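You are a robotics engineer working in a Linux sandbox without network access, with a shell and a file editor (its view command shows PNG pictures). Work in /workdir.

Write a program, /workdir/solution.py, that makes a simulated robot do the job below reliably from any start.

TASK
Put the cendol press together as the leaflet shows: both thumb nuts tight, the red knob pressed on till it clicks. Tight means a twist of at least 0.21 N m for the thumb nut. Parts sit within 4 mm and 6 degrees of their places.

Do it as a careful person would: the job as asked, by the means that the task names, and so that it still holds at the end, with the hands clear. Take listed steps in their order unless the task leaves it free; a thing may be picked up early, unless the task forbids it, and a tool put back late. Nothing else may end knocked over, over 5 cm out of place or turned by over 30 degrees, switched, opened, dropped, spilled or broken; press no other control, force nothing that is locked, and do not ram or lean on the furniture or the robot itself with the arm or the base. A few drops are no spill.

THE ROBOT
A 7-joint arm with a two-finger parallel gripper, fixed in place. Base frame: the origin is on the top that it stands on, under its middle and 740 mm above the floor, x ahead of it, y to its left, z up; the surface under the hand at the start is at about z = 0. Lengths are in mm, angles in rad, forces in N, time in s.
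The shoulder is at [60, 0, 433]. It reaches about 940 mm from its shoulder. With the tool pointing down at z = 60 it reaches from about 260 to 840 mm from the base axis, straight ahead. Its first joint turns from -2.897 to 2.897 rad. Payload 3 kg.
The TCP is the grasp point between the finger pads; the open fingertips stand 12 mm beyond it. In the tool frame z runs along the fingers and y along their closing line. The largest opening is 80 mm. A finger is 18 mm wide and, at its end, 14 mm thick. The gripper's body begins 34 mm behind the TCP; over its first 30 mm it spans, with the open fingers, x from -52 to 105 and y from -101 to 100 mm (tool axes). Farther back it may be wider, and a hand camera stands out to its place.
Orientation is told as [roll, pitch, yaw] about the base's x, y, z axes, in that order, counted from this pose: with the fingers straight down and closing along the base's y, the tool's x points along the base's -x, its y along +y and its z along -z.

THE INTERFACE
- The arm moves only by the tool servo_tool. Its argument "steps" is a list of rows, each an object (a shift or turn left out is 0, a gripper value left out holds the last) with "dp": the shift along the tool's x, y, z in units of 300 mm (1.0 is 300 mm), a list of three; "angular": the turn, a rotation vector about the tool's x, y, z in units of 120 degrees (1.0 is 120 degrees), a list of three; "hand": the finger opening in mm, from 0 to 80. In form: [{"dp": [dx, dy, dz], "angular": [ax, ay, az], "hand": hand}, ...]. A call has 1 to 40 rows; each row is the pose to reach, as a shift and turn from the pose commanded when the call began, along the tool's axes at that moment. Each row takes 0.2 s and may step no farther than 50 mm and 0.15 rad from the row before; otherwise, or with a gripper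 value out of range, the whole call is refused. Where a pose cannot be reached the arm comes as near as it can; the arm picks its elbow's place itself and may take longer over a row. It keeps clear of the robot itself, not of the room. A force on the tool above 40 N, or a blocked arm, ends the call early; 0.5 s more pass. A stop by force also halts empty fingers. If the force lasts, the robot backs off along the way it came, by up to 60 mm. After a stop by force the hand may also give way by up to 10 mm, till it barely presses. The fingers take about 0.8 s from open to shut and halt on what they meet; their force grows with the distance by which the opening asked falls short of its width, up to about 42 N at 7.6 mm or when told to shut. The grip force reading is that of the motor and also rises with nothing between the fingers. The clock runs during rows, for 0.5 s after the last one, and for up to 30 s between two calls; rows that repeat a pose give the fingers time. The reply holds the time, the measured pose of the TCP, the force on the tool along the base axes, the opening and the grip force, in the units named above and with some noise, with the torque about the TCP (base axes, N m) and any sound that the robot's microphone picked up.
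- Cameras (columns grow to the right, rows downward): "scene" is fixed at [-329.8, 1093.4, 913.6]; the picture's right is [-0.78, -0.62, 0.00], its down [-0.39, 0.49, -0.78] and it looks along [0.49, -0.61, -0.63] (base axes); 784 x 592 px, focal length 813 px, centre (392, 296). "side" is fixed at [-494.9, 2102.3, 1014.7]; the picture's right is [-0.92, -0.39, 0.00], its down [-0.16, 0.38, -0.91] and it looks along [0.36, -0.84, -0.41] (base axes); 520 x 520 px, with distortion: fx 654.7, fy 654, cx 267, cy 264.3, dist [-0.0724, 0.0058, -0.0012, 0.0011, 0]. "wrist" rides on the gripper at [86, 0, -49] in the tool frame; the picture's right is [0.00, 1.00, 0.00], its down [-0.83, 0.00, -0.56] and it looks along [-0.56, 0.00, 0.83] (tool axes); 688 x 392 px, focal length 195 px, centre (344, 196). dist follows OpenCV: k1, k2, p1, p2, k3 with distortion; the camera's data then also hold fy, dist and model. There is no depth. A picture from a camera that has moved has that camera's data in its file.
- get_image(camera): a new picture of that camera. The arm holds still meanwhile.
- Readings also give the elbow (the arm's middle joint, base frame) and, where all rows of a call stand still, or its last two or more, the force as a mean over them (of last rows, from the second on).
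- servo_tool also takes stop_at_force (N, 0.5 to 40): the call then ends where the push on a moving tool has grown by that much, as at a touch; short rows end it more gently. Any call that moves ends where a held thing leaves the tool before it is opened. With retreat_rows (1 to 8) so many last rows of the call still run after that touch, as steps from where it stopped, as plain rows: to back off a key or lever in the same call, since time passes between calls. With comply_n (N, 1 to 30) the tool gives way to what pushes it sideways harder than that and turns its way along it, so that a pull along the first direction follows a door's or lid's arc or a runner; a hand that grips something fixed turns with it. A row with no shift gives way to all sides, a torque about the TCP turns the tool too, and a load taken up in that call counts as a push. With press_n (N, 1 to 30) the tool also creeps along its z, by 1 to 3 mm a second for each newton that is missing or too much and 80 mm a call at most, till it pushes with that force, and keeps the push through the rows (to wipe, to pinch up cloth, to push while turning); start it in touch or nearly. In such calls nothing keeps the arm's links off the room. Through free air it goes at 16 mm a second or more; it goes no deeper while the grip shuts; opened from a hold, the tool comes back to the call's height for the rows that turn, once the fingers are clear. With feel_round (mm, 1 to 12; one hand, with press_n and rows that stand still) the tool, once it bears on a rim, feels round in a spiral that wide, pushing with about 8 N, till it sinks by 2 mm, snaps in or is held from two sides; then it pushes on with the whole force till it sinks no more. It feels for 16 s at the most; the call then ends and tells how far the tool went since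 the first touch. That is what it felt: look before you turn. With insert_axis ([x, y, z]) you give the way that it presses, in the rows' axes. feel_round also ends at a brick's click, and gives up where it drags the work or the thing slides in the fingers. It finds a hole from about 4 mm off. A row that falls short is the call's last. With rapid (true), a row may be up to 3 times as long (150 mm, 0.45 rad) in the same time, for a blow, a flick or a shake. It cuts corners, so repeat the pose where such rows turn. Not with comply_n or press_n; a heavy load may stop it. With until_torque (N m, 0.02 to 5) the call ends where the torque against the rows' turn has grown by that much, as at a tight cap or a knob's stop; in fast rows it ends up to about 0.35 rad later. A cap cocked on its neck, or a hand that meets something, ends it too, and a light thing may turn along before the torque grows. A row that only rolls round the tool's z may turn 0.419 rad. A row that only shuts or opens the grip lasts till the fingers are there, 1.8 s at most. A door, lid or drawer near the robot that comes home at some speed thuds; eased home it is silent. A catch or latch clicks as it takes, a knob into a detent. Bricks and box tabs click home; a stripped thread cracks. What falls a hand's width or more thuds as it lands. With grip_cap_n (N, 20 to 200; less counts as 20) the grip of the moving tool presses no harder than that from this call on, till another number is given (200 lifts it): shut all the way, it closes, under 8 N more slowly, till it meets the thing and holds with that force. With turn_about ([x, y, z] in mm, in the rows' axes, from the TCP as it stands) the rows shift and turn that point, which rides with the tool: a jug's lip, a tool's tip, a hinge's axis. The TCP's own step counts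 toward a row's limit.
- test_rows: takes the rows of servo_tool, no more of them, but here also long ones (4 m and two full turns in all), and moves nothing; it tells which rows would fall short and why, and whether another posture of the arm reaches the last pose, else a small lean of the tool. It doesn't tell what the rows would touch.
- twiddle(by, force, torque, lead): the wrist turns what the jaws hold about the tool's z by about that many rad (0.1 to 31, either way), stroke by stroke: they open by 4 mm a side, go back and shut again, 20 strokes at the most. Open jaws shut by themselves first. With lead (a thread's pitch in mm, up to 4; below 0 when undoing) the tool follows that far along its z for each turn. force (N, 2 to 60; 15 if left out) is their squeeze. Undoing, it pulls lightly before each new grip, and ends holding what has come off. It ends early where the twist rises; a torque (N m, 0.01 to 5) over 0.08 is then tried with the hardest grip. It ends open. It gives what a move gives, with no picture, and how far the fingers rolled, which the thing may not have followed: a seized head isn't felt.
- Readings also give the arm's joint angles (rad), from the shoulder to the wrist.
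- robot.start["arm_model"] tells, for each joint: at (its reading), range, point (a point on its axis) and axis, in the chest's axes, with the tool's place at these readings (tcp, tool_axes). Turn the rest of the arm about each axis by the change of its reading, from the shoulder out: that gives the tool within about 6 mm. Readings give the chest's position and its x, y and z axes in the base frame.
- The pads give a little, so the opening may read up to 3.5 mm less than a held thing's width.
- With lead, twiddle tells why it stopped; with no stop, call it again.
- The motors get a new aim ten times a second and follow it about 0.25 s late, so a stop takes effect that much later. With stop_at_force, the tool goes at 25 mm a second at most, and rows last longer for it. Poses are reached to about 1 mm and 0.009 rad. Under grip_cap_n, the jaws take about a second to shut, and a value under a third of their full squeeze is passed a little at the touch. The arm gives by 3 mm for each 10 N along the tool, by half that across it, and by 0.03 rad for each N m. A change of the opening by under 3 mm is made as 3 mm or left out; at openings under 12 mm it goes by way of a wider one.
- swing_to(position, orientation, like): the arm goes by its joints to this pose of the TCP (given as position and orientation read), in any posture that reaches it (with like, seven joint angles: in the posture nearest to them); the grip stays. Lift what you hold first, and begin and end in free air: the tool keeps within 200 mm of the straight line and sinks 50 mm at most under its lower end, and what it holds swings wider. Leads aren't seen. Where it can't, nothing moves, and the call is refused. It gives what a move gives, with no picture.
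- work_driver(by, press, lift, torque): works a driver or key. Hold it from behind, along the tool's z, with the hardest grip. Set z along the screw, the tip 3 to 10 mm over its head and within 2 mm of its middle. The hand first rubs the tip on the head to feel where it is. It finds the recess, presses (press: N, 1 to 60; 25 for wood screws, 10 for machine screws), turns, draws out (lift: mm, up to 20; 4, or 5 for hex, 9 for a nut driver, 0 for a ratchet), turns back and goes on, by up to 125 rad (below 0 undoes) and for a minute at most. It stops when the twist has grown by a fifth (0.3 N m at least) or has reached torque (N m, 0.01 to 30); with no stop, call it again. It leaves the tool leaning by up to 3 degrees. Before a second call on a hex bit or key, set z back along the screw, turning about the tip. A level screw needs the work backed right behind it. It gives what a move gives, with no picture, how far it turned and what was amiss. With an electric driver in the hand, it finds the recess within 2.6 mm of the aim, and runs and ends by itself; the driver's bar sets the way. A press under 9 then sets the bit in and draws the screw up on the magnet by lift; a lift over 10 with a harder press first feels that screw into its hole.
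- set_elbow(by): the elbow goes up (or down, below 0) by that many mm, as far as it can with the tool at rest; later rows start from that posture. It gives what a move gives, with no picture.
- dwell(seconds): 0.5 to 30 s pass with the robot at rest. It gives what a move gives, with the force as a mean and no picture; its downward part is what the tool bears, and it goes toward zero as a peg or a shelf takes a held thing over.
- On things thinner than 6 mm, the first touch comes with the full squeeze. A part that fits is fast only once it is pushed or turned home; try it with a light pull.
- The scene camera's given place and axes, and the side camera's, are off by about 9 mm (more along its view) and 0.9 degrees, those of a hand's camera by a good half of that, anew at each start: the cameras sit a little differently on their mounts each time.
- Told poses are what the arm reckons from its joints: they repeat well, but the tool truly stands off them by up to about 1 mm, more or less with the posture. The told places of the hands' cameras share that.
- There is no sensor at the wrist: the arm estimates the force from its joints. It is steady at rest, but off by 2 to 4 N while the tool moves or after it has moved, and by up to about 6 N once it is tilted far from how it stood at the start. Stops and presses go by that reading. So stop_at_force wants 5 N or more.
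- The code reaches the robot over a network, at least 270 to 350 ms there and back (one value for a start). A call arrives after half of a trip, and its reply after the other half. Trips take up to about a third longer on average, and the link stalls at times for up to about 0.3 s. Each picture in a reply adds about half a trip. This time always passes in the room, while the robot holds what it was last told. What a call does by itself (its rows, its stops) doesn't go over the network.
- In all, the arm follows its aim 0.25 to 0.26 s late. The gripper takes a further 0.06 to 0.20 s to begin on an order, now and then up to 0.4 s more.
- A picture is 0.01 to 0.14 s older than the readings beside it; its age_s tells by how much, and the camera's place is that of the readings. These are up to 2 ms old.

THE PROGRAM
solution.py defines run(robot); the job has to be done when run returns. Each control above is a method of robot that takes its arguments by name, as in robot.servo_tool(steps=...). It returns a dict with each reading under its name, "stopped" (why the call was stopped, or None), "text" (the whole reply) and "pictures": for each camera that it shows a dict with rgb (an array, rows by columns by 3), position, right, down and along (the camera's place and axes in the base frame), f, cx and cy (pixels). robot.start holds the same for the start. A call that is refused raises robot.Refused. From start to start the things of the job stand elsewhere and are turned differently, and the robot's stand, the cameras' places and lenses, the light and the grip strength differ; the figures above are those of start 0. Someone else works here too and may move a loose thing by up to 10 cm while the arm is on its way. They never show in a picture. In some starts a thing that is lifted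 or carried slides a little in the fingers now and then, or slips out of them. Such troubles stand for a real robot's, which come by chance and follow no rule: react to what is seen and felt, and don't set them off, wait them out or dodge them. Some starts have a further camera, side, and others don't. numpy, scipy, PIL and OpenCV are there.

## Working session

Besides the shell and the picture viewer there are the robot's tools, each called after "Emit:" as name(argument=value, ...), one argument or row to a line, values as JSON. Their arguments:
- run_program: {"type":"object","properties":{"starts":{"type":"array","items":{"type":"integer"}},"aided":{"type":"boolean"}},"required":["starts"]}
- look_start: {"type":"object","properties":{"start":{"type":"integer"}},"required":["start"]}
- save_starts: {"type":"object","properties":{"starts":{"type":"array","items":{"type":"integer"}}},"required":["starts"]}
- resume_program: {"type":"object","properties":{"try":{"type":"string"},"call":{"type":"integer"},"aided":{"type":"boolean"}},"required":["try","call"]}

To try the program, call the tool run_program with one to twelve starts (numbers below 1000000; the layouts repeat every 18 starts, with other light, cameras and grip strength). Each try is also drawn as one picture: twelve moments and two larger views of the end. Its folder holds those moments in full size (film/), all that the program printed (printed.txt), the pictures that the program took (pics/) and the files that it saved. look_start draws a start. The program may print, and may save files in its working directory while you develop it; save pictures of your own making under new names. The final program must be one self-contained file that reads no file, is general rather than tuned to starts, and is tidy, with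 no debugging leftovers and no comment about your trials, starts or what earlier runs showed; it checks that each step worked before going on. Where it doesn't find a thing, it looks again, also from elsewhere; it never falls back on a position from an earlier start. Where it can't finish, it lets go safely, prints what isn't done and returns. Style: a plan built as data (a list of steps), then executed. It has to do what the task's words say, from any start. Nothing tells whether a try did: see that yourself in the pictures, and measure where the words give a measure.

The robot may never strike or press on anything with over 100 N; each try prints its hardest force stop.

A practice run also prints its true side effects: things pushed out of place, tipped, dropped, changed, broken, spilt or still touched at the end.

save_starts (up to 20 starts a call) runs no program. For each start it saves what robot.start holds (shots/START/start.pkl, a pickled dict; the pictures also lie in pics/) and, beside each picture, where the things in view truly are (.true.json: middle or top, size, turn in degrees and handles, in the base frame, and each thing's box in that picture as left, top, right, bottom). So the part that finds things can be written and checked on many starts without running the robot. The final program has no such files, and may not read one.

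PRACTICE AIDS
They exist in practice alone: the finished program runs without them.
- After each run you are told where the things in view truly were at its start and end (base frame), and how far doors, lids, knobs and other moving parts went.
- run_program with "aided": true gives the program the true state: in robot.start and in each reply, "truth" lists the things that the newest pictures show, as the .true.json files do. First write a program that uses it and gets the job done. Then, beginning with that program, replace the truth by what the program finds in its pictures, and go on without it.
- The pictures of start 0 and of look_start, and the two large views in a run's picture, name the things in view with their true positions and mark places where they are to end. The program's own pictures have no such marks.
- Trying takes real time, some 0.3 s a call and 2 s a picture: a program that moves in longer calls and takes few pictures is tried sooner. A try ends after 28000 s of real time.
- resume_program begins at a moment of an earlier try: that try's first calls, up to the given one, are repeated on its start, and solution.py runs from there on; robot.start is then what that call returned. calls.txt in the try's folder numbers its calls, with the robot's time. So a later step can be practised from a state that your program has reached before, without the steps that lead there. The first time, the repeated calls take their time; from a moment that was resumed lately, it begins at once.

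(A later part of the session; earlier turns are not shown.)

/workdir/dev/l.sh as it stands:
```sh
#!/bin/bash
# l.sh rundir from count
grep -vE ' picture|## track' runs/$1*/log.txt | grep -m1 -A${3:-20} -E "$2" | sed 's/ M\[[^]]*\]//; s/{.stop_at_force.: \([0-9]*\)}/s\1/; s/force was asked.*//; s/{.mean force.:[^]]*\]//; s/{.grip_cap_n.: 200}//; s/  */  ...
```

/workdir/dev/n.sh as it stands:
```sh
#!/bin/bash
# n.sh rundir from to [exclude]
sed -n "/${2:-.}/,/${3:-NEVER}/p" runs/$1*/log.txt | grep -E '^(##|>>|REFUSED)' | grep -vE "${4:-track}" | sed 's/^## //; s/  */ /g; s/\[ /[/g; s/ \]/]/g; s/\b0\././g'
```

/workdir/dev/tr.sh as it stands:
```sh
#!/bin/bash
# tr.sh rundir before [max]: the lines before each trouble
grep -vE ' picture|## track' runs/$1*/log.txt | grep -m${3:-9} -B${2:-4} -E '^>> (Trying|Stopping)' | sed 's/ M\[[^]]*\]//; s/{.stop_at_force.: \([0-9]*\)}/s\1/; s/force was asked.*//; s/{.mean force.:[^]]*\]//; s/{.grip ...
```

Emit:
run_program(
  starts=[7,8,9,10,11,12,13,14,15,16,17,0],
  aided=true,
)

```text
start 7: the program ran to its end; ended at 685 s after 418 calls; force stops 0; side effects: none; picture: runs/041_start7/film.png
truly, at the start (base frame, mm): press base middle [437.0, -8.0, 89.0], turned -52.0 degrees; enamel bowl middle [555.0, 100.0, 24.0], turned -95.0 degrees; spacer middle [234.0, -216.0, 41.0], turned 158.0 degrees; spacer middle [271.0, -73.0, 37.0], turned 112.0 degrees; cradle plate middle [193.0, -179.0, 23.0], turned -135.0 degrees; yoke bar middle [141.0, -127.0, 25.0], turned -135.0 degrees; sieve cup middle [600.0, 286.0, 15.0], turned -141.0 degrees; barrel middle [700.0, 161.0, 34.0], turned -141.0 degrees; plunger middle [636.0, 208.0, 78.0], turned 4.0 degrees; barrel lid middle [536.0, 235.0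, 12.0], turned -141.0 degrees; thumb nut middle [281.0, -228.0, 12.0], turned -135.0 degrees; thumb nut middle [242.0, -267.0, 12.0], turned -135.0 degrees; palm knob middle [438.0, 178.0, 20.0], turned 70.0 degrees; cendol press leaflet middle [530.0, -251.0, 133.0], turned -136.0 degrees; ribbed tray middle [209.0, -194.0, 10.0], turned -135.0 degrees; draining tray middle [583.0, 176.0, 7.0], turned -141.0 degrees
truly, at the end (base frame, mm): press base middle [437.0, -8.0, 89.0], turned -52.0 degrees; enamel bowl middle [438.0, -8.0, 38.0], turned -169.0 degrees; spacer middle [390.0, 52.0, 115.0], turned -147.0 degrees; spacer middle [485.0, -68.0, 115.0], turned 121.0 degrees; cradle plate middle [436.0, -8.0, 74.0], turned 128.0 degrees; yoke bar middle [141.0, -127.0, 25.0], turned -135.0 degrees; sieve cup middle [436.0, -8.0, 82.0], turned -113.0 degrees; barrel middle [435.0, -8.0, 112.0], turned -143.0 degrees; plunger middle [435.0, -8.0, 156.0], turned -57.0 degrees; barrel lid middle [436.0, -8.0, 144.0], turned -165.0 degrees; thumb nut middle [281.0, -228.0, 12.0], turned -135.0 degrees; thumb nut middle [242.0, -267.0, 12.0], turned -135.0 degrees; palm knob middle [438.0, 178.0, 20.0], turned 70.0 degrees; ribbed tray middle [209.0, -194.0, 10.0], turned -135.0 degrees; cendol press leaflet middle [530.0, -251.0, 133.0], turned -136.0 degrees
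Trying again: the arm was stopped on its way.
Trying again: the arm was stopped on its way.
Trying again: the arm was stopped on its way.
Trying again: the arm was stopped on its way.
Stopping: the arm was stopped on its way. Not fitted: yoke, nut, nut, knob.

start 8: the program ran to its end; ended at 236 s after 126 calls; force stops 0; side effects: none; picture: runs/041_start8/film.png
truly, at the start (base frame, mm): press base middle [289.0, 264.0, 89.0], turned -88.0 degrees; enamel bowl middle [356.0, 492.0, 24.0], turned -88.0 degrees; spacer middle [328.0, 111.0, 41.0], turned -34.0 degrees; spacer middle [362.0, -58.0, 41.0], turned -87.0 degrees; cradle plate middle [261.0, 11.0, 23.0], turned -87.0 degrees; yoke bar middle [188.0, 7.0, 25.0], turned -87.0 degrees; sieve cup middle [217.0, 630.0, 15.0], turned -88.0 degrees; barrel middle [377.0, 635.0, 34.0], turned -88.0 degrees; plunger middle [297.0, 632.0, 78.0], turned -88.0 degrees; barrel lid middle [241.0, 547.0, 12.0], turned -82.0 degrees; thumb nut middle [356.0, 44.0, 12.0], turned -87.0 degrees; thumb nut middle [359.0, -12.0, 12.0], turned -87.0 degrees; palm knob middle [258.0, 457.0, 20.0], turned -160.0 degrees; cendol press leaflet middle [545.0, 252.0, 133.0], turned -90.0 degrees; ribbed tray middle [283.0, 12.0, 10.0], turned -87.0 degrees
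truly, at the end (base frame, mm): press base middle [289.0, 264.0, 89.0], turned -88.0 degrees; enamel bowl middle [290.0, 265.0, 38.0], turned 151.0 degrees; spacer middle [328.0, 111.0, 41.0], turned -34.0 degrees; spacer middle [362.0, -58.0, 41.0], turned -87.0 degrees; cradle plate middle [261.0, 11.0, 23.0], turned -87.0 degrees; yoke bar middle [188.0, 7.0, 25.0], turned -87.0 degrees; sieve cup middle [217.0, 630.0, 15.0], turned -88.0 degrees; barrel middle [377.0, 635.0, 34.0], turned -88.0 degrees; plunger middle [297.0, 632.0, 78.0], turned -88.0 degrees; barrel lid middle [241.0, 547.0, 12.0], turned -82.0 degrees; thumb nut middle [356.0, 44.0, 12.0], turned -87.0 degrees; thumb nut middle [359.0, -12.0, 12.0], turned -87.0 degrees; palm knob middle [258.0, 457.0, 20.0], turned -160.0 degrees; ribbed tray middle [283.0, 12.0, 10.0], turned -87.0 degrees; cendol press leaflet middle [545.0, 252.0, 133.0], turned -90.0 degrees
Trying again: the arm was stopped on its way.
Trying again: the arm was stopped on its way.
Trying again: the arm was stopped on its way.
Trying again: the arm was stopped on its way.
Stopping: the arm was stopped on its way. Not fitted: cradle, spacer, spacer, sieve, barrel, plunger, lid, yoke, nut, nut, knob.

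start 9: the program ran to its end; ended at 742 s after 496 calls; force stops 2, the hardest at 40 N; side effects: press barrel is still touched; picture: runs/041_start9/film.png
truly, at the start (base frame, mm): press base middle [317.0, 180.0, 89.0], turned 178.0 degrees; enamel bowl middle [362.0, 344.0, 24.0], turned 64.0 degrees; spacer middle [325.0, 33.0, 41.0], turned -28.0 degrees; spacer middle [322.0, -135.0, 41.0], turned -134.0 degrees; cradle plate middle [259.0, -63.0, 23.0], turned -88.0 degrees; yoke bar middle [186.0, -66.0, 25.0], turned -88.0 degrees; sieve cup middle [237.0, 519.0, 15.0], turned -94.0 degrees; barrel middle [397.0, 508.0, 34.0], turned -94.0 degrees; plunger middle [317.0, 513.0, 78.0], turned -94.0 degrees; barrel lid middle [240.0, 424.0, 12.0], turned 158.0 degrees; thumb nut middle [355.0, -32.0, 12.0], turned -88.0 degrees; thumb nut middle [357.0, -88.0, 12.0], turned -88.0 degrees; palm knob middle [227.0, 355.0, 20.0], turned -94.0 degrees; draining tray middle [307.0, 432.0, 7.0], turned -94.0 degrees; green napkin middle [288.0, 690.0, 15.0], its own corners [[259.0, 669.0, 1.0], [233.0, 700.0, 30.0], [226.0, 751.0, 3.0], [384.0, 616.0, 1.0]], 29% lying open
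truly, at the end (base frame, mm): press base middle [317.0, 180.0, 89.0], turned 178.0 degrees; enamel bowl middle [316.0, 180.0, 38.0], turned 2.0 degrees; spacer middle [241.0, 183.0, 115.0], turned 21.0 degrees; spacer middle [393.0, 177.0, 115.0], turned -77.0 degrees; cradle plate middle [317.0, 180.0, 74.0], turned 178.0 degrees; yoke bar middle [186.0, -66.0, 25.0], turned -88.0 degrees; sieve cup middle [318.0, 180.0, 82.0], turned 13.0 degrees; barrel middle [305.0, 174.0, 124.0], turned -99.0 degrees; plunger middle [317.0, 513.0, 78.0], turned -94.0 degrees; barrel lid middle [240.0, 424.0, 12.0], turned 158.0 degrees; thumb nut middle [355.0, -32.0, 12.0], turned -88.0 degrees; thumb nut middle [357.0, -88.0, 12.0], turned -88.0 degrees; palm knob middle [227.0, 355.0, 20.0], turned -94.0 degrees; cendol press leaflet middle [559.0, 101.0, 133.0], turned -90.0 degrees; ribbed tray middle [281.0, -63.0, 10.0], turned -88.0 degrees; draining tray middle [307.0, 432.0, 7.0], turned -94.0 degrees
Trying again: the cradle sticks above its seat.
Trying again: the arm was stopped on its way.
Trying again: the barrel sticks above its seat.
Trying again: the barrel does not pass the sieve.
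Trying again: the barrel does not pass the sieve.
Stopping: the barrel sticks above its seat. Not fitted: barrel, plunger, lid, yoke, nut, nut, knob.

start 10: the program ran to its end; ended at 614 s after 466 calls; force stops 2, the hardest at 40 N; side effects: press cradle is still touched; picture: runs/041_start10/film.png
truly, at the start (base frame, mm): press base middle [278.0, 385.0, 89.0], turned 9.0 degrees; enamel bowl middle [333.0, 596.0, 24.0], turned 40.0 degrees; spacer middle [321.0, 242.0, 37.0], turned 179.0 degrees; spacer middle [324.0, 180.0, 41.0], turned -135.0 degrees; cradle plate middle [263.0, 110.0, 23.0], turned -90.0 degrees; yoke bar middle [190.0, 110.0, 25.0], turned -90.0 degrees; sieve cup middle [195.0, 695.0, 15.0], turned -64.0 degrees; barrel middle [370.0, 717.0, 34.0], turned -90.0 degrees; plunger middle [301.0, 731.0, 78.0], turned 83.0 degrees; barrel lid middle [200.0, 615.0, 12.0], turned 87.0 degrees; thumb nut middle [335.0, 129.0, 12.0], turned -7.0 degrees; thumb nut middle [329.0, 33.0, 12.0], turned -90.0 degrees; palm knob middle [210.0, 553.0, 20.0], turned -90.0 degrees; draining tray middle [285.0, 635.0, 7.0], turned -90.0 degrees; cendol press leaflet middle [557.0, 432.0, 133.0], turned -89.0 degrees
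truly, at the end (base frame, mm): press base middle [278.0, 385.0, 89.0], turned 9.0 degrees; enamel bowl middle [278.0, 385.0, 38.0], turned -91.0 degrees; spacer middle [321.0, 242.0, 37.0], turned 179.0 degrees; spacer middle [324.0, 180.0, 41.0], turned -135.0 degrees; cradle plate middle [276.0, 387.0, 183.0], turned 9.0 degrees; yoke bar middle [190.0, 110.0, 25.0], turned -90.0 degrees; sieve cup middle [195.0, 695.0, 15.0], turned -64.0 degrees; barrel middle [370.0, 717.0, 34.0], turned -90.0 degrees; plunger middle [301.0, 731.0, 78.0], turned 83.0 degrees; barrel lid middle [200.0, 615.0, 12.0], turned 87.0 degrees; thumb nut middle [335.0, 129.0, 12.0], turned -7.0 degrees; thumb nut middle [329.0, 33.0, 12.0], turned -90.0 degrees; palm knob middle [210.0, 553.0, 20.0], turned -90.0 degrees; cendol press leaflet middle [557.0, 432.0, 133.0], turned -89.0 degrees; draining tray middle [285.0, 635.0, 7.0], turned -90.0 degrees; ribbed tray middle [285.0, 110.0, 10.0], turned -90.0 degrees
Trying again: the cradle sticks above its seat.
Trying again: the cradle does not pass the post.
Trying again: the cradle does not pass the post.
Trying again: the cradle does not pass the post.
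Stopping: the cradle does not pass the post. Not fitted: cradle, spacer, spacer, sieve, barrel, plunger, lid, yoke, nut, nut, knob.

start 11: the program ran to its end; ended at 375 s after 232 calls; force stops 0; side effects: press cradle is still touched; picture: runs/041_start11/film.png
truly, at the start (base frame, mm): press base middle [293.0, 179.0, 89.0], turned -169.0 degrees; enamel bowl middle [334.0, 360.0, 24.0], turned 0.0 degrees; spacer middle [320.0, -177.0, 41.0], turned 143.0 degrees; spacer middle [319.0, -130.0, 41.0], turned 66.0 degrees; cradle plate middle [263.0, -90.0, 23.0], turned -90.0 degrees; yoke bar middle [190.0, -90.0, 25.0], turned -90.0 degrees; sieve cup middle [217.0, 530.0, 15.0], turned -90.0 degrees; barrel middle [377.0, 530.0, 34.0], turned -90.0 degrees; plunger middle [290.0, 488.0, 78.0], turned 168.0 degrees; barrel lid middle [218.0, 448.0, 12.0], turned -90.0 degrees; thumb nut middle [360.0, -62.0, 12.0], turned -90.0 degrees; thumb nut middle [360.0, -118.0, 12.0], turned -90.0 degrees; palm knob middle [218.0, 366.0, 20.0], turned -90.0 degrees; cendol press leaflet middle [553.0, 200.0, 133.0], turned -88.0 degrees; draining tray middle [293.0, 448.0, 7.0], turned -90.0 degrees
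truly, at the end (base frame, mm): press base middle [256.0, 184.0, 89.0], turned 140.0 degrees; enamel bowl middle [256.0, 184.0, 38.0], turned -113.0 degrees; spacer middle [320.0, -177.0, 41.0], turned 143.0 degrees; spacer middle [319.0, -130.0, 41.0], turned 66.0 degrees; cradle plate middle [337.0, -69.0, 237.0], turned 150.0 degrees; yoke bar middle [190.0, -90.0, 25.0], turned -90.0 degrees; sieve cup middle [217.0, 530.0, 15.0], turned -90.0 degrees; barrel middle [377.0, 530.0, 34.0], turned -90.0 degrees; plunger middle [290.0, 488.0, 78.0], turned 168.0 degrees; barrel lid middle [218.0, 448.0, 12.0], turned -90.0 degrees; thumb nut middle [360.0, -62.0, 12.0], turned -90.0 degrees; thumb nut middle [360.0, -118.0, 12.0], turned -90.0 degrees; palm knob middle [218.0, 366.0, 20.0], turned -90.0 degrees; ribbed tray middle [285.0, -90.0, 10.0], turned -90.0 degrees; cendol press leaflet middle [553.0, 200.0, 133.0], turned -88.0 degrees
Trying again: the cradle sticks above its seat.
Trying again: the cradle sticks above its seat.
Trying again: the base is nowhere to be seen.
Trying again: the base is nowhere to be seen.
Stopping: the base is nowhere to be seen. Not fitted: cradle, spacer, spacer, sieve, barrel, plunger, lid, yoke, nut, nut, knob.

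start 12: the program ran to its end; ended at 659 s after 400 calls; force stops 0; side effects: none; picture: runs/041_start12/film.png
truly, at the start (base frame, mm): press base middle [319.0, 330.0, 89.0], turned 29.0 degrees; enamel bowl middle [354.0, 546.0, 24.0], turned -51.0 degrees; spacer middle [328.0, 147.0, 41.0], turned -122.0 degrees; spacer middle [357.0, -14.0, 41.0], turned -87.0 degrees; cradle plate middle [256.0, 56.0, 23.0], turned -87.0 degrees; yoke bar middle [183.0, 52.0, 25.0], turned -87.0 degrees; sieve cup middle [209.0, 674.0, 15.0], turned -163.0 degrees; barrel middle [391.0, 678.0, 34.0], turned -86.0 degrees; plunger middle [307.0, 663.0, 78.0], turned 22.0 degrees; barrel lid middle [237.0, 586.0, 12.0], turned -86.0 degrees; thumb nut middle [331.0, 82.0, 12.0], turned 61.0 degrees; thumb nut middle [354.0, 33.0, 12.0], turned -87.0 degrees; palm knob middle [228.0, 511.0, 20.0], turned -114.0 degrees
truly, at the end (base frame, mm): press base middle [319.0, 330.0, 89.0], turned 29.0 degrees; enamel bowl middle [318.0, 331.0, 38.0], turned -171.0 degrees; spacer middle [253.0, 293.0, 115.0], turned -101.0 degrees; spacer middle [385.0, 367.0, 115.0], turned -19.0 degrees; cradle plate middle [319.0, 330.0, 74.0], turned 29.0 degrees; yoke bar middle [273.0, 57.0, 25.0], turned -87.0 degrees; sieve cup middle [318.0, 330.0, 82.0], turned 120.0 degrees; barrel middle [319.0, 330.0, 112.0], turned -116.0 degrees; plunger middle [319.0, 330.0, 156.0], turned 4.0 degrees; barrel lid middle [318.0, 330.0, 144.0], turned -86.0 degrees; thumb nut middle [332.0, 82.0, 12.0], turned 61.0 degrees; thumb nut middle [354.0, 33.0, 12.0], turned -87.0 degrees; palm knob middle [230.0, 511.0, 20.0], turned -114.0 degrees; ribbed tray middle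 [278.0, 57.0, 10.0], turned -87.0 degrees; cendol press leaflet middle [566.0, 339.0, 133.0], turned -89.0 degrees
Trying again: the arm was stopped on its way.
Trying again: the arm was stopped on its way.
Stopping: the arm was stopped on its way. Not fitted: yoke, nut, nut, knob.

start 13: the program ran to its end; ended at 192 s after 110 calls; force stops 0; side effects: none; picture: runs/041_start13/film.png
truly, at the start (base frame, mm): press base middle [264.0, 324.0, 89.0], turned -97.0 degrees; enamel bowl middle [355.0, 526.0, 24.0], turned -89.0 degrees; spacer middle [346.0, 164.0, 41.0], turned 32.0 degrees; spacer middle [347.0, -9.0, 41.0], turned -38.0 degrees; cradle plate middle [260.0, 71.0, 23.0], turned -88.0 degrees; yoke bar middle [187.0, 69.0, 25.0], turned -88.0 degrees; sieve cup middle [217.0, 683.0, 15.0], turned 98.0 degrees; barrel middle [379.0, 669.0, 34.0], turned -89.0 degrees; plunger middle [299.0, 668.0, 78.0], turned -89.0 degrees; barrel lid middle [220.0, 585.0, 12.0], turned -89.0 degrees; thumb nut middle [356.0, 103.0, 12.0], turned -88.0 degrees; thumb nut middle [358.0, 47.0, 12.0], turned -88.0 degrees; palm knob middle [240.0, 494.0, 20.0], turned -162.0 degrees
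truly, at the end (base frame, mm): press base middle [264.0, 324.0, 89.0], turned -97.0 degrees; enamel bowl middle [265.0, 323.0, 38.0], turned -129.0 degrees; spacer middle [346.0, 164.0, 41.0], turned 32.0 degrees; spacer middle [347.0, -9.0, 41.0], turned -38.0 degrees; cradle plate middle [260.0, 71.0, 23.0], turned -88.0 degrees; yoke bar middle [187.0, 69.0, 25.0], turned -88.0 degrees; sieve cup middle [217.0, 683.0, 15.0], turned 98.0 degrees; barrel middle [379.0, 669.0, 34.0], turned -89.0 degrees; plunger middle [299.0, 668.0, 78.0], turned -89.0 degrees; barrel lid middle [220.0, 585.0, 12.0], turned -89.0 degrees; thumb nut middle [356.0, 103.0, 12.0], turned -88.0 degrees; thumb nut middle [358.0, 47.0, 12.0], turned -88.0 degrees; palm knob middle [240.0, 494.0, 20.0], turned -162.0 degrees; ribbed tray middle [282.0, 72.0, 10.0], turned -88.0 degrees; cendol press leaflet middle [560.0, 376.0, 133.0], turned -89.0 degrees
Trying again: the arm was stopped on its way.
Trying again: the arm was stopped on its way.
Trying again: the arm was stopped on its way.
Trying again: the arm was stopped on its way.
Stopping: the arm was stopped on its way. Not fitted: cradle, spacer, spacer, sieve, barrel, plunger, lid, yoke, nut, nut, knob.

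start 14: the program ran to its end; ended at 232 s after 128 calls; force stops 0; side effects: none; picture: runs/041_start14/film.png
truly, at the start (base frame, mm): press base middle [321.0, 208.0, 89.0], turned 20.0 degrees; enamel bowl middle [316.0, 462.0, 24.0], turned 83.0 degrees; spacer middle [343.0, 42.0, 41.0], turned -83.0 degrees; spacer middle [363.0, -107.0, 41.0], turned -83.0 degrees; cradle plate middle [257.0, -45.0, 23.0], turned -83.0 degrees; yoke bar middle [184.0, -54.0, 25.0], turned -83.0 degrees; sieve cup middle [221.0, 573.0, 15.0], turned 81.0 degrees; barrel middle [386.0, 558.0, 34.0], turned -99.0 degrees; plunger middle [307.0, 571.0, 78.0], turned -99.0 degrees; barrel lid middle [216.0, 502.0, 12.0], turned -99.0 degrees; thumb nut middle [349.0, -5.0, 12.0], turned -83.0 degrees; thumb nut middle [357.0, -60.0, 12.0], turned -83.0 degrees; palm knob middle [207.0, 344.0, 16.0], turned 92.0 degrees; draining tray middle [290.0, 491.0, 7.0], turned -99.0 degrees; green napkin middle [288.0, 740.0, 15.0], its own corners [[259.0, 719.0, 1.0], [234.0, 750.0, 30.0], [226.0, 801.0, 3.0], [384.0, 666.0, 1.0]], 29% lying open
truly, at the end (base frame, mm): press base middle [321.0, 208.0, 89.0], turned 20.0 degrees; enamel bowl middle [320.0, 209.0, 38.0], turned 32.0 degrees; spacer middle [343.0, 42.0, 41.0], turned -83.0 degrees; spacer middle [363.0, -107.0, 41.0], turned -83.0 degrees; cradle plate middle [257.0, -45.0, 23.0], turned -83.0 degrees; yoke bar middle [184.0, -54.0, 25.0], turned -83.0 degrees; sieve cup middle [221.0, 573.0, 15.0], turned 81.0 degrees; barrel middle [386.0, 558.0, 34.0], turned -99.0 degrees; plunger middle [307.0, 571.0, 78.0], turned -99.0 degrees; barrel lid middle [216.0, 502.0, 12.0],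 turned -99.0 degrees; thumb nut middle [349.0, -5.0, 12.0], turned -83.0 degrees; thumb nut middle [357.0, -60.0, 12.0], turned -83.0 degrees; palm knob middle [207.0, 344.0, 16.0], turned 92.0 degrees; ribbed tray middle [279.0, -42.0, 10.0], turned -83.0 degrees; cendol press leaflet middle [561.0, 192.0, 133.0], turned -87.0 degrees
Trying again: the arm was stopped on its way.
Trying again: the arm was stopped on its way.
Trying again: the arm was stopped on its way.
Trying again: the arm was stopped on its way.
Stopping: the arm was stopped on its way. Not fitted: cradle, spacer, spacer, sieve, barrel, plunger, lid, yoke, nut, nut, knob.

start 15: the program ran to its end; ended at 1602 s after 952 calls; force stops 0; side effects: none; picture: runs/041_start15/film.png
truly, at the start (base frame, mm): press base middle [347.0, -103.0, 89.0], turned 58.0 degrees; enamel bowl middle [509.0, 21.0, 24.0], turned -135.0 degrees; spacer middle [247.0, -266.0, 41.0], turned -135.0 degrees; spacer middle [140.0, -371.0, 41.0], turned -135.0 degrees; cradle plate middle [126.0, -249.0, 23.0], turned -135.0 degrees; yoke bar middle [74.0, -197.0, 25.0], turned -135.0 degrees; sieve cup middle [514.0, 217.0, 15.0], turned -135.0 degrees; barrel middle [627.0, 104.0, 34.0], turned -135.0 degrees; plunger middle [535.0, 134.0, 78.0], turned -147.0 degrees; barrel lid middle [456.0, 159.0, 12.0], turned -135.0 degrees; thumb nut middle [214.0, -299.0, 12.0], turned -135.0 degrees; thumb nut middle [174.0, -338.0, 12.0], turned -135.0 degrees; palm knob middle [371.0, 116.0, 20.0], turned -18.0 degrees; draining tray middle [509.0, 106.0, 7.0], turned -135.0 degrees; green napkin middle [692.0, 285.0, 15.0], its own corners [[657.0, 290.0, 1.0], [660.0, 330.0, 30.0],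 [691.0, 371.0, 3.0], [707.0, 164.0, 1.0]], 29% lying open; cendol press leaflet middle [510.0, -259.0, 133.0], turned -132.0 degrees
truly, at the end (base frame, mm): press base middle [347.0, -103.0, 89.0], turned 58.0 degrees; enamel bowl middle [348.0, -102.0, 38.0], turned -150.0 degrees; spacer middle [306.0, -167.0, 115.0], turned -118.0 degrees; spacer middle [388.0, -39.0, 115.0], turned -47.0 degrees; cradle plate middle [347.0, -102.0, 74.0], turned 58.0 degrees; yoke bar middle [347.0, -103.0, 158.0], turned 58.0 degrees; sieve cup middle [347.0, -102.0, 82.0], turned -137.0 degrees; barrel middle [347.0, -103.0, 112.0], turned -167.0 degrees; plunger middle [347.0, -103.0, 156.0], turned 168.0 degrees; barrel lid middle [347.0, -103.0, 144.0], turned -167.0 degrees; thumb nut middle [306.0, -167.0, 172.0], turned -113.0 degrees; thumb nut middle [387.0, -39.0, 172.0], turned -177.0 degrees; palm knob middle [347.0, -103.0, 238.0], turned -68.0 degrees; cendol press leaflet middle [510.0, -259.0, 133.0], turned -132.0 degrees; ribbed tray middle [141.0, -265.0, 10.0], turned -135.0 degrees; draining tray middle [513.0, 103.0, 7.0], turned -134.0 degrees
Trying again: the cradle sticks above its seat.
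Trying again: the cradle sticks above its seat.
Trying again: the cradle sticks above its seat.
Trying again: the cradle sticks above its seat.
Trying again: the arm was stopped on its way.
Trying again: the fingers do not hold the nut.
The press is assembled.

start 16: the program ran to its end; ended at 149 s after 82 calls; force stops 0; side effects: none; picture: runs/041_start16/film.png
truly, at the start (base frame, mm): press base middle [303.0, 274.0, 89.0], turned 169.0 degrees; enamel bowl middle [345.0, 475.0, 24.0], turned -90.0 degrees; spacer middle [360.0, 85.0, 41.0], turned -90.0 degrees; spacer middle [360.0, -65.0, 41.0], turned -90.0 degrees; cradle plate middle [263.0, 10.0, 23.0], turned -90.0 degrees; yoke bar middle [190.0, 10.0, 25.0], turned -90.0 degrees; sieve cup middle [210.0, 617.0, 15.0], turned -90.0 degrees; barrel middle [370.0, 617.0, 34.0], turned -90.0 degrees; plunger middle [290.0, 617.0, 78.0], turned -90.0 degrees; barrel lid middle [186.0, 449.0, 12.0], turned -69.0 degrees; thumb nut middle [360.0, 38.0, 12.0], turned -90.0 degrees; thumb nut middle [360.0, -18.0, 12.0], turned -90.0 degrees; palm knob middle [307.0, 563.0, 20.0], turned -92.0 degrees; draining tray middle [285.0, 535.0, 7.0], turned -90.0 degrees; cendol press leaflet middle [543.0, 352.0, 133.0], turned -90.0 degrees
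truly, at the end (base frame, mm): press base middle [303.0, 274.0, 89.0], turned 169.0 degrees; enamel bowl middle [303.0, 275.0, 38.0], turned -179.0 degrees; spacer middle [360.0, 85.0, 41.0], turned -90.0 degrees; spacer middle [360.0, -65.0, 41.0], turned -90.0 degrees; cradle plate middle [263.0, 10.0, 23.0], turned -90.0 degrees; yoke bar middle [190.0, 10.0, 25.0], turned -90.0 degrees; sieve cup middle [210.0, 617.0, 15.0], turned -90.0 degrees; barrel middle [370.0, 617.0, 34.0], turned -90.0 degrees; plunger middle [290.0, 617.0, 78.0], turned -90.0 degrees; barrel lid middle [186.0, 449.0, 12.0], turned -69.0 degrees; thumb nut middle [360.0, 38.0, 12.0], turned -90.0 degrees; thumb nut middle [360.0, -18.0, 12.0], turned -90.0 degrees; palm knob middle [307.0, 563.0, 20.0], turned -92.0 degrees; ribbed tray middle [285.0, 10.0, 10.0], turned -90.0 degrees; cendol press leaflet middle [543.0, 352.0, 133.0], turned -90.0 degrees
Trying again: the arm was stopped on its way.
Trying again: the arm was stopped on its way.
Stopping: the arm was stopped on its way. Not fitted: cradle, spacer, spacer, sieve, barrel, plunger, lid, yoke, nut, nut, knob.

start 17: the program ran to its end; ended at 1374 s after 731 calls; force stops 0; side effects: none; picture: runs/041_start17/film.png
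truly, at the start (base frame, mm): press base middle [383.0, -16.0, 89.0], turned -136.0 degrees; enamel bowl middle [604.0, 86.0, 24.0], turned -130.0 degrees; spacer middle [330.0, -176.0, 41.0], turned -13.0 degrees; spacer middle [178.0, -274.0, 41.0], turned -74.0 degrees; cradle plate middle [193.0, -179.0, 23.0], turned -135.0 degrees; yoke bar middle [141.0, -127.0, 25.0], turned -135.0 degrees; sieve cup middle [594.0, 282.0, 15.0], turned -130.0 degrees; barrel middle [715.0, 178.0, 34.0], turned -130.0 degrees; plunger middle [655.0, 230.0, 78.0], turned -130.0 degrees; barrel lid middle [566.0, 190.0, 12.0], turned -43.0 degrees; thumb nut middle [266.0, -214.0, 12.0], turned 167.0 degrees; thumb nut middle [242.0, -267.0, 12.0], turned -135.0 degrees; palm knob middle [498.0, 106.0, 20.0], turned -124.0 degrees; cendol press leaflet middle [582.0, -221.0, 133.0], turned -135.0 degrees; draining tray middle [598.0, 171.0, 7.0], turned -130.0 degrees
truly, at the end (base frame, mm): press base middle [383.0, -16.0, 89.0], turned -136.0 degrees; enamel bowl middle [383.0, -17.0, 38.0], turned -168.0 degrees; spacer middle [329.0, -68.0, 115.0], turned 5.0 degrees; spacer middle [438.0, 37.0, 115.0], turned 0.0 degrees; cradle plate middle [384.0, -16.0, 74.0], turned 44.0 degrees; yoke bar middle [383.0, -16.0, 158.0], turned 43.0 degrees; sieve cup middle [384.0, -15.0, 82.0], turned 54.0 degrees; barrel middle [384.0, -16.0, 112.0], turned -127.0 degrees; plunger middle [383.0, -16.0, 156.0], turned 70.0 degrees; barrel lid middle [383.0, -16.0, 144.0], turned -109.0 degrees; thumb nut middle [328.0, -68.0, 172.0], turned -136.0 degrees; thumb nut middle [438.0, 37.0, 172.0], turned -48.0 degrees; palm knob middle [383.0, -16.0, 238.0], turned -120.0 degrees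; cendol press leaflet middle [582.0, -221.0, 133.0], turned -135.0 degrees; ribbed tray middle [209.0, -194.0, 10.0], turned -135.0 degrees; draining tray middle [598.0, 171.0, 7.0], turned -130.0 degrees
The press is assembled.

start 0: the program ran to its end; ended at 145 s after 80 calls; force stops 0; side effects: none; picture: runs/041_start0/film.png
truly, at the start (base frame, mm): press base middle [264.0, 263.0, 89.0], turned -74.0 degrees; enamel bowl middle [345.0, 516.0, 24.0], turned 147.0 degrees; spacer middle [321.0, 117.0, 41.0], turned 26.0 degrees; spacer middle [319.0, -43.0, 41.0], turned -59.0 degrees; cradle plate middle [263.0, 10.0, 23.0], turned -90.0 degrees; yoke bar middle [190.0, 10.0, 25.0], turned -90.0 degrees; sieve cup middle [225.0, 623.0, 15.0], turned -86.0 degrees; barrel middle [384.0, 633.0, 34.0], turned -86.0 degrees; plunger middle [304.0, 628.0, 78.0], turned -86.0 degrees; barrel lid middle [228.0, 516.0, 12.0], turned -73.0 degrees; thumb nut middle [341.0, 39.0, 12.0], turned 89.0 degrees; thumb nut middle [360.0, -18.0, 12.0], turned -90.0 degrees; palm knob middle [212.0, 440.0, 20.0], turned 16.0 degrees; cendol press leaflet middle [563.0, 278.0, 133.0], turned -91.0 degrees; ribbed tray middle [285.0, 10.0, 10.0], turned -90.0 degrees
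truly, at the end (base frame, mm): press base middle [264.0, 263.0, 89.0], turned -74.0 degrees; enamel bowl middle [264.0, 264.0, 38.0], turned 42.0 degrees; spacer middle [321.0, 117.0, 41.0], turned 26.0 degrees; spacer middle [319.0, -43.0, 41.0], turned -59.0 degrees; cradle plate middle [263.0, 10.0, 23.0], turned -90.0 degrees; yoke bar middle [190.0, 10.0, 25.0], turned -90.0 degrees; sieve cup middle [225.0, 623.0, 15.0], turned -86.0 degrees; barrel middle [384.0, 633.0, 34.0], turned -86.0 degrees; plunger middle [304.0, 628.0, 78.0], turned -86.0 degrees; barrel lid middle [228.0, 516.0, 12.0], turned -73.0 degrees; thumb nut middle [341.0, 39.0, 12.0], turned 89.0 degrees; thumb nut middle [360.0, -18.0, 12.0], turned -90.0 degrees; palm knob middle [212.0, 440.0, 20.0], turned 16.0 degrees; ribbed tray middle [285.0, 10.0, 10.0], turned -90.0 degrees; cendol press leaflet middle [563.0, 278.0, 133.0], turned -91.0 degrees
Trying again: the arm was stopped on its way.
Stopping: the arm was stopped on its way. Not fitted: cradle, spacer, spacer, sieve, barrel, plunger, lid, yoke, nut, nut, knob.
```

```bash
cd /workdir && for s in 0 8 13 14 16; do echo == $s; W=330 dev/tr.sh 041_start$s/ 3 2; done 2>&1 | sed 's/out of reach,approached as far as the arm can//'
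```

```text
== 0
grep: runs/041_start0/*/log.txt: No such file or directory
== 8
grep: runs/041_start8/*/log.txt: No such file or directory
== 13
grep: runs/041_start13/*/log.txt: No such file or directory
== 14
grep: runs/041_start14/*/log.txt: No such file or directory
== 16
grep: runs/041_start16/*/log.txt: No such file or directory
```

```bash
cd /workdir && sed -i 's#runs/$1\*/#runs/$1/#' dev/tr.sh dev/n.sh dev/l.sh && for s in 0 8 13; do echo == $s; W=380 dev/tr.sh 041_start$s 3 2; done 2>&1 | sed 's/out of reach,approached as far as the arm can//'
```

```text
== 0
75 t133.8 swing p[314.1,67.3,255.2] o[.346,.157,1.473] F[-.6,.7,-1.2] w16.2/.1 q[.96,-.42,-.78,2.88,-.35,1.0,-.9] 
76 t136.6 swing p[262.5,10.5,219.9] o[.341,-.473,2.54] F[-1.9,1.1,-.8] w16.2/.1 q[1.12,-.52,-1.25,2.92,-.54,1.12,-2.14] 
77 t141.6 servo5 p[263.1,10.0,203.1] o[.142,-.213,2.604] F[.3,.2,-1.5] w16.2/.0 q[-.91,-1.72,1.69,3.03,1.51,1.87,-3.46] {'': 'row 4 (row 4: joint 2,4 at its end (1 is at the shoulder); short by 7.0 mm and .14 rad)'}
>> Trying again: the arm was stopped on its way.
78 t143.0 servo1 p[263.1,10.4,203.2] o[.14,-.213,2.604] F[.5,.3,-1.5] w4.5/.1 q[-.91,-1.72,1.69,3.03,1.5,1.87,-3.46] }
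REFUSED swing_to it found no way there; nothing moved [-.69 -1.18 1.11 2.95 1.09 1.57 -2.23] [283. 106. 290.]
79 t145.2 servo25 p[266.1,31.6,212.3] o[.141,-.208,2.491] F[-1.2,-.4,-1.6] w4.5/.1 q[-.88,-1.62,1.6,3.02,1.44,1.81,-3.29] {'': "row 4 (row 4: the arm would meet the robot's body; short by 4.0 mm and .017 rad)"}
>> Stopping: the arm was stopped on its way. Not fitted: cradle, spacer, spacer, sieve, barrel, plunger, lid, yoke, nut, nut, knob.
== 8
69 t124.9 swing p[311.5,68.6,246.5] o[.402,.155,1.433] F[-1.1,2.1,1.5] w15.6/.0 q[1.04,-.37,-.86,2.85,-.3,1.0,-.91] 
70 t127.7 swing p[260.2,11.2,220.3] o[.351,-.533,2.576] F[.5,2.1,-.5] w15.6/.0 q[1.18,-.5,-1.29,2.89,-.5,1.15,-2.2] 
71 t132.7 servo6 p[260.7,10.8,203.7] o[.147,-.248,2.651] F[.1,1.0,.7] w15.6/.0 q[-.94,-1.28,1.56,3.03,1.31,1.48,-3.46] {'': 'row 4 (row 4: joint 4 at its end (1 is at the shoulder); short by 4.0 mm and .07 rad)'}
>> Trying again: the arm was stopped on its way.
--
82 t154.1 swing p[284.9,26.3,237.8] o[.29,-.379,2.695] F[-.1,3.1,1.8] w3.0/.1 q[.97,-.47,-.95,2.92,-.47,1.06,-2.24] 
83 t156.4 swing p[260.9,11.7,219.6] o[-.349,-.532,-2.47] F[-.5,2.3,.8] w3.0/.1 q[1.2,-.52,-1.32,2.89,-.53,1.16,-3.22] 
84 t157.9 servo6 p[260.6,10.9,207.5] o[-.19,-.323,-2.531] F[-.4,4.4,1.1] w3.0/.1 q[1.01,-.7,-1.28,3.03,-.86,1.03,-3.07] {'': "row 3 (row 3: the arm would meet the robot's body; short by 3.0 mm and .052 rad)"}
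>> Trying again: the arm was stopped on its way.
== 13
68 t121.5 swing p[325.5,248.2,270.3] o[.122,.3,.539] F[.9,.5,-.2] w16.4/.1 q[.01,-.15,.69,2.63,.32,.94,-.07] 
69 t123.8 swing p[260.0,70.5,220.2] o[-.555,.166,-.977] F[.8,.6,.5] w16.4/.0 q[-.74,-.46,1.23,2.9,.48,1.09,.88] 
70 t125.3 servo5 p[259.1,70.5,205.8] o[-.288,.089,-.941] F[-.6,.5,-.1] w16.4/.0 q[-.63,-.77,1.35,3.03,.98,1.02,.6] {'': "row 3 (row 3: the arm would meet the robot's body; short by 4.0 mm and .07 rad)"}
>> Trying again: the arm was stopped on its way.
--
78 t138.3 swing p[286.3,93.3,255.1] o[-.272,.321,.051] F[.7,.6,-.2] w4.9/.1 q[-.01,-.41,.54,2.93,.09,.97,.29] 
79 t140.5 swing p[260.0,70.5,220.3] o[-.552,.164,-.974] F[-.2,-.4,.7] w4.9/.0 q[-.73,-.46,1.23,2.9,.48,1.09,.88] 
80 t142.0 servo5 p[259.4,70.8,205.7] o[-.293,.089,-.939] F[1.8,-.3,-.9] w4.9/.1 q[-.63,-.77,1.35,3.03,.98,1.03,.61] {'': "row 3 (row 3: the arm would meet the robot's body; short by 4.0 mm and .07 rad)"}
>> Trying again: the arm was stopped on its way.
```

```bash
cd /workdir && for s in 7 12; do echo == $s; W=330 dev/tr.sh 041_start$s 3 3; done 2>&1 | sed 's/out of reach,approached as far as the arm can//'; echo == 15;  W=330 dev/tr.sh 041_start15 4 9 | tail -12 |  sed 's/out of reach,approached as far as the arm can//'
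```

```text
== 7
352 t588.7 servo6 p[161.3,-143.5,108.7] o[-.002,1.136,-.787] F[.3,-4.0,1.4] w60.5/.1 q[-1.07,.56,.15,2.57,-.19,1.17,.09] 
pinpoint yoke 176 .64 [.04 .09 .23 -. -. .01] err [.8 -.9 .2 .]
354 t592.3 servo13 s10 p[137.2,-123.1,68.8] o[-.002,1.134,-.787] F[1.6,-4.1,1.2] w60.5/.0 q[-1.08,.69,.12,2.59,-.25,1.02,.12] {'': "row 11 (row 11: the arm would meet the robot's body; short by 3.0 mm and .0 rad)"}
>> Trying again: the arm was stopped on its way.
--
368 t611.8 servo6 p[160.6,-144.1,109.0] o[.002,1.138,-.785] F[.8,-3.2,1.1] w60.5/.0 q[-1.08,.56,.16,2.57,-.19,1.17,.09] 
pinpoint yoke 177 .67 [-.1 -.15 .16 -. -. .1] err [.7 -.8 .2 -.]
370 t615.4 servo13 s10 p[137.6,-122.7,68.7] o[.002,1.136,-.785] F[1.1,-3.8,.4] w60.5/.0 q[-1.09,.69,.13,2.59,-.25,1.03,.12] {'': "row 11 (row 11: the arm would meet the robot's body; short by 3.0 mm and .0 rad)"}
>> Trying again: the arm was stopped on its way.
--
384 t635.0 servo6 p[160.7,-143.9,108.1] o[.007,1.134,-.78] F[.7,-4.4,.8] w60.5/.0 q[-1.09,.56,.16,2.57,-.2,1.16,.09] 
pinpoint yoke 174 .66 [-.08 .14 .37 -. -. .1] err [.7 -.8 .4 .]
386 t638.5 servo13 s10 p[137.2,-123.0,69.5] o[.007,1.133,-.779] F[1.1,-3.4,1.2] w60.5/.0 q[-1.07,.68,.12,2.59,-.24,1.02,.11] {'': "row 11 (row 11: the arm would meet the robot's body; short by 4.0 mm and .0 rad)"}
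>> Trying again: the arm was stopped on its way.
== 12
STEP cradle 0 cpu 16
68 t118.4 swing p[256.4,55.7,219.9] o[.41,.414,1.1] F[.2,-.3,-1.7] w15.6/.1 q[1.32,-.49,-1.22,2.92,-.51,1.1,-.33] 
69 t121.0 servo5 p[254.8,67.2,207.9] o[.253,.271,1.045] F[.1,.5,-1.5] w15.6/.1 q[1.26,-.65,-1.26,3.03,-.8,.97,-.14] stopped in row 4: the arm was blocked (forearm on something {'': "row 3 (row 3: the arm would meet the robot's body; short by 7.0 mm and .122 rad)",'the forearm leant on
>> Trying again: the arm was stopped on its way.
--
395 t649.4 swing p[258.3,86.6,223.8] o[-.382,.349,-.236] F[.2,1.4,-2.1] w59.5/.1 q[.81,-.27,-.39,2.95,-.22,.96,.8] {'hardest press of base,trunk or arm so far': '88 N'}
396 t651.7 swing p[276.2,20.4,220.1] o[-.525,-.023,-1.51] F[.9,.6,-1.3] w59.5/.1 q[.64,-.26,-.6,2.93,-.18,.96,1.75] {'hardest press of base,trunk or arm so far': '88 N'}
397 t655.9 servo5 p[276.7,19.8,201.1] o[-.197,-.009,-1.517] F[-1.8,.4,-.4] w59.5/.0 q[-.9,-1.48,1.63,3.03,1.47,1.6,.74] {'': 'row 4 (row 4: joint 4 at its end (1 is at the shoulder); short by 5.0 mm and .087 rad)','hardest press of base,trunk or arm so far': '88 N'}
>> Trying again: the arm was stopped on its way.
398 t657.1 servo1 p[276.6,20.1,201.1] o[-.197,-.007,-1.517] F[-1.7,.4,-.4] w39.6/.1 q[-.9,-1.48,1.63,3.03,1.47,1.6,.74] ,'hardest press of base,trunk or arm so far': '88 N'}
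REFUSED swing_to it found no way there; nothing moved [-.51 -.89 .89 2.98 .89 1.22 .52] [299. 89. 290.]
399 t658.5 servo15 p[277.4,27.4,206.5] o[-.194,.005,-1.482] F[-.4,.6,-1.4] w39.6/.0 q[-.87,-1.45,1.6,3.03,1.44,1.58,.73] {'': "row 1 (row 1: the arm would meet the robot's body; short by 4.0 mm and .017 rad)",'hardest press of base,trunk or arm so far': '88 N'}
>> Stopping: the arm was stopped on its way. Not fitted: yoke, nut, nut, knob.
== 15
--
531 t800.4 servo7 p[48.5,-222.7,94.3] o[.002,-.002,-2.365] F[.0,.8,1.3] w50.2/.1 q[.82,-.65,-2.32,3.0,.98,-.57,-.14] 
pinpoint yoke 212 .86 [.35 .41 .24 . -. .02] err [.8 -.4 .2 -.5]
533 t803.9 servo11 s10 p[48.3,-223.5,44.4] o[.002,-.002,-2.366] F[-.1,.3,1.8] w50.2/.0 q[1.27,-.73,-2.86,2.98,.34,-.58,.41] 
534 t805.7 servo6 s9 p[48.3,-224.7,35.1] o[-.005,.003,-2.367] F[.4,-.1,2.3] w50.2/.1 q[1.27,-.77,-2.87,2.95,.35,-.58,.4] {'': 'row 5 (row 5: joint 3,6 at its end (1 is at the shoulder); short by 4.0 mm and .017 rad)'}
>> Trying again: the arm was stopped on its way.
--
632 t952.0 servo5 s9 p[214.7,-297.7,21.3] o[-.002,.0,.002] F[-.3,.2,1.6] w43.4/.1 q[-1.16,.71,.12,2.69,.31,-.27,-1.36] 
MOVED nut [214. -299. 12.] [158. -258. 12.] tilt 0
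pinpoint nut 186 .56 [.09 .03 -.05 . . -.] err [40.4 39.8 -.]
634 t954.1 servo1 p[214.6,-297.8,20.5] o[-.002,.0,.003] F[.9,.2,.0] w0.0/29.1 q[-1.16,.71,.12,2.69,.31,-.27,-1.36] }
>> Trying again: the fingers do not hold the nut.
```

```bash
cd /workdir && for s in 9 10 11 15; do echo == $s; W=200 dev/tr.sh 041_start$s 7 1; done 2>&1 | sed 's/out of reach,approached as far as the arm can//'
```

```text
== 9
101 t172.4 servo1 s13 p[318.0,179.4,189.0] o[.002,.005,.597] F[.7,1.9,-.8] w17.3/.1 q[1.3,-.08,-.77,2.98,-.23,.23,.16] 
102 t175.2 servo10 s13 p[317.5,178.8,179.8] o[.002,.005,.595] F[1.1,1.1,-1.0] w17.3/.0 q[1.36,-.02,-.78,2.98,-.08,.18,.06] 
gauge cradle 96 .76 .1 [-.05 -.05 -.01 . .08 -.03] err [.2 .3 .8 -.2]
gate cradle post (0, 0, 0) -5.2 [1.1 1.1 -1.]
104 t178.0 servo40 s13 p[318.2,179.9,169.0] o[.004,.002,.595] F[.3,1.6,.7] w17.3/.0 q[1.38,.05,-.69,2.96,.26,.14,-.17] stopped in row 8: the force on the tool changed by as much a 
105 t179.4 servo40 s13 p[318.2,180.1,169.0] o[.004,.002,.597] F[.3,1.8,1.5] w17.3/.1 q[1.38,.05,-.69,2.96,.26,.14,-.17] stopped in row 3: the force on the tool changed by as much a 
down cradle 92.0 [.3 1.8 1.5]
>> Trying again: the cradle sticks above its seat.
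== 10
115 t190.4 servo10 s13 p[278.2,385.3,179.0] o[.008,.007,2.649] F[1.0,-.9,-2.2] w18.2/.1 q[1.02,.23,.03,2.58,-.04,.34,-1.56] 
gauge cradle 92 .73 .3 [.07 .05 -.09 -.08 .05 .09] err [.2 .2 .2 .4]
gate cradle post (0, 0, 0) -5.7 [1. -.9 -2.2]
117 t199.8 servo40 s13 p[278.3,385.2,99.7] o[.007,.01,2.655] F[-.9,-1.7,-3.0] w18.2/.1 q[1.03,.48,.01,2.52,-.09,.15,-1.52] 
118 t202.5 servo9 s13 p[278.1,385.5,82.4] o[.007,.01,2.653] F[.3,.0,-2.6] w18.2/.0 q[1.04,.54,.0,2.5,-.1,.12,-1.52] 
119 t205.1 servo9 s13 p[278.1,385.5,77.9] o[-.007,.026,2.657] F[-3.9,-5.1,7.0] w18.2/.0 q[1.08,.55,-.03,2.5,-.11,.09,-1.5] 
down cradle 2.6 [-3.9 -5.1 7.]
>> Trying again: the cradle sticks above its seat.
== 11
106 t179.3 servo1 s13 p[293.0,176.4,187.9] o[.005,.005,1.236] F[-2.3,3.0,-2.5] w17.2/.1 q[1.42,-.14,-.94,3.03,-.51,.24,-.24] 
107 t182.1 servo10 s13 p[292.5,175.9,178.3] o[.005,.005,1.234] F[-.2,1.5,-2.2] w17.2/.1 q[1.5,-.08,-.98,3.03,-.39,.18,-.33] 
gauge cradle 108 .51 .2 [-.02 .24 .15 -.07 -.13 .05] err [-.6 -.1 .8 -.4]
gate cradle post (0, 0, 0) -5.9 [-.2 1.5 -2.2]
109 t185.3 servo40 s13 p[292.8,176.3,165.7] o[.005,.005,1.234] F[-3.9,2.1,-1.6] w17.2/.1 q[2.57,-.05,-2.04,3.02,-.37,.12,-.34] {'': "row 9 (row 9: the arm 
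110 t188.0 servo40 s13 p[292.7,176.1,162.5] o[.005,.005,1.234] F[-1.6,1.6,-2.1] w17.2/.1 q[2.81,-.06,-2.3,3.01,-.45,.11,-.28] {'': "row 7 (row 7: the arm w
down cradle 86.3 [-1.6 1.6 -2.1]
>> Trying again: the cradle sticks above its seat.
== 15
106 t170.6 servo1 s13 p[346.3,-101.6,189.4] o[.023,.012,.363] F[-.7,-.3,-1.7] w18.7/.1 q[-1.16,-.12,.95,2.99,.43,.27,-1.0] 
107 t173.4 servo10 s13 p[346.0,-102.2,179.7] o[.021,.012,.363] F[.6,.1,.2] w18.7/.0 q[-1.25,-.06,.99,2.99,.28,.21,-.9] 
gauge cradle 80 .7 .5 [-.09 -.02 .06 .06 -.02 .14] err [1.1 -.5 .2 -.4]
gate cradle post (0, 0, 0) -5.5 [.6 .1 .2]
109 t176.9 servo40 s13 p[346.4,-102.4,165.6] o[.009,.027,.363] F[1.7,.6,-.5] w18.7/.0 q[-1.36,.07,.9,2.97,-.41,.17,-.42] stopped in row 11: the force on the tool changed by as much 
110 t178.8 servo40 s13 p[346.5,-102.6,165.1] o[.012,.028,.361] F[1.3,.8,.9] w18.7/.0 q[-1.34,.07,.89,2.97,-.4,.17,-.42] stopped in row 6: the force on the tool changed by as much a 
down cradle 88.8 [1.3 .8 .9]
>> Trying again: the cradle sticks above its seat.
```

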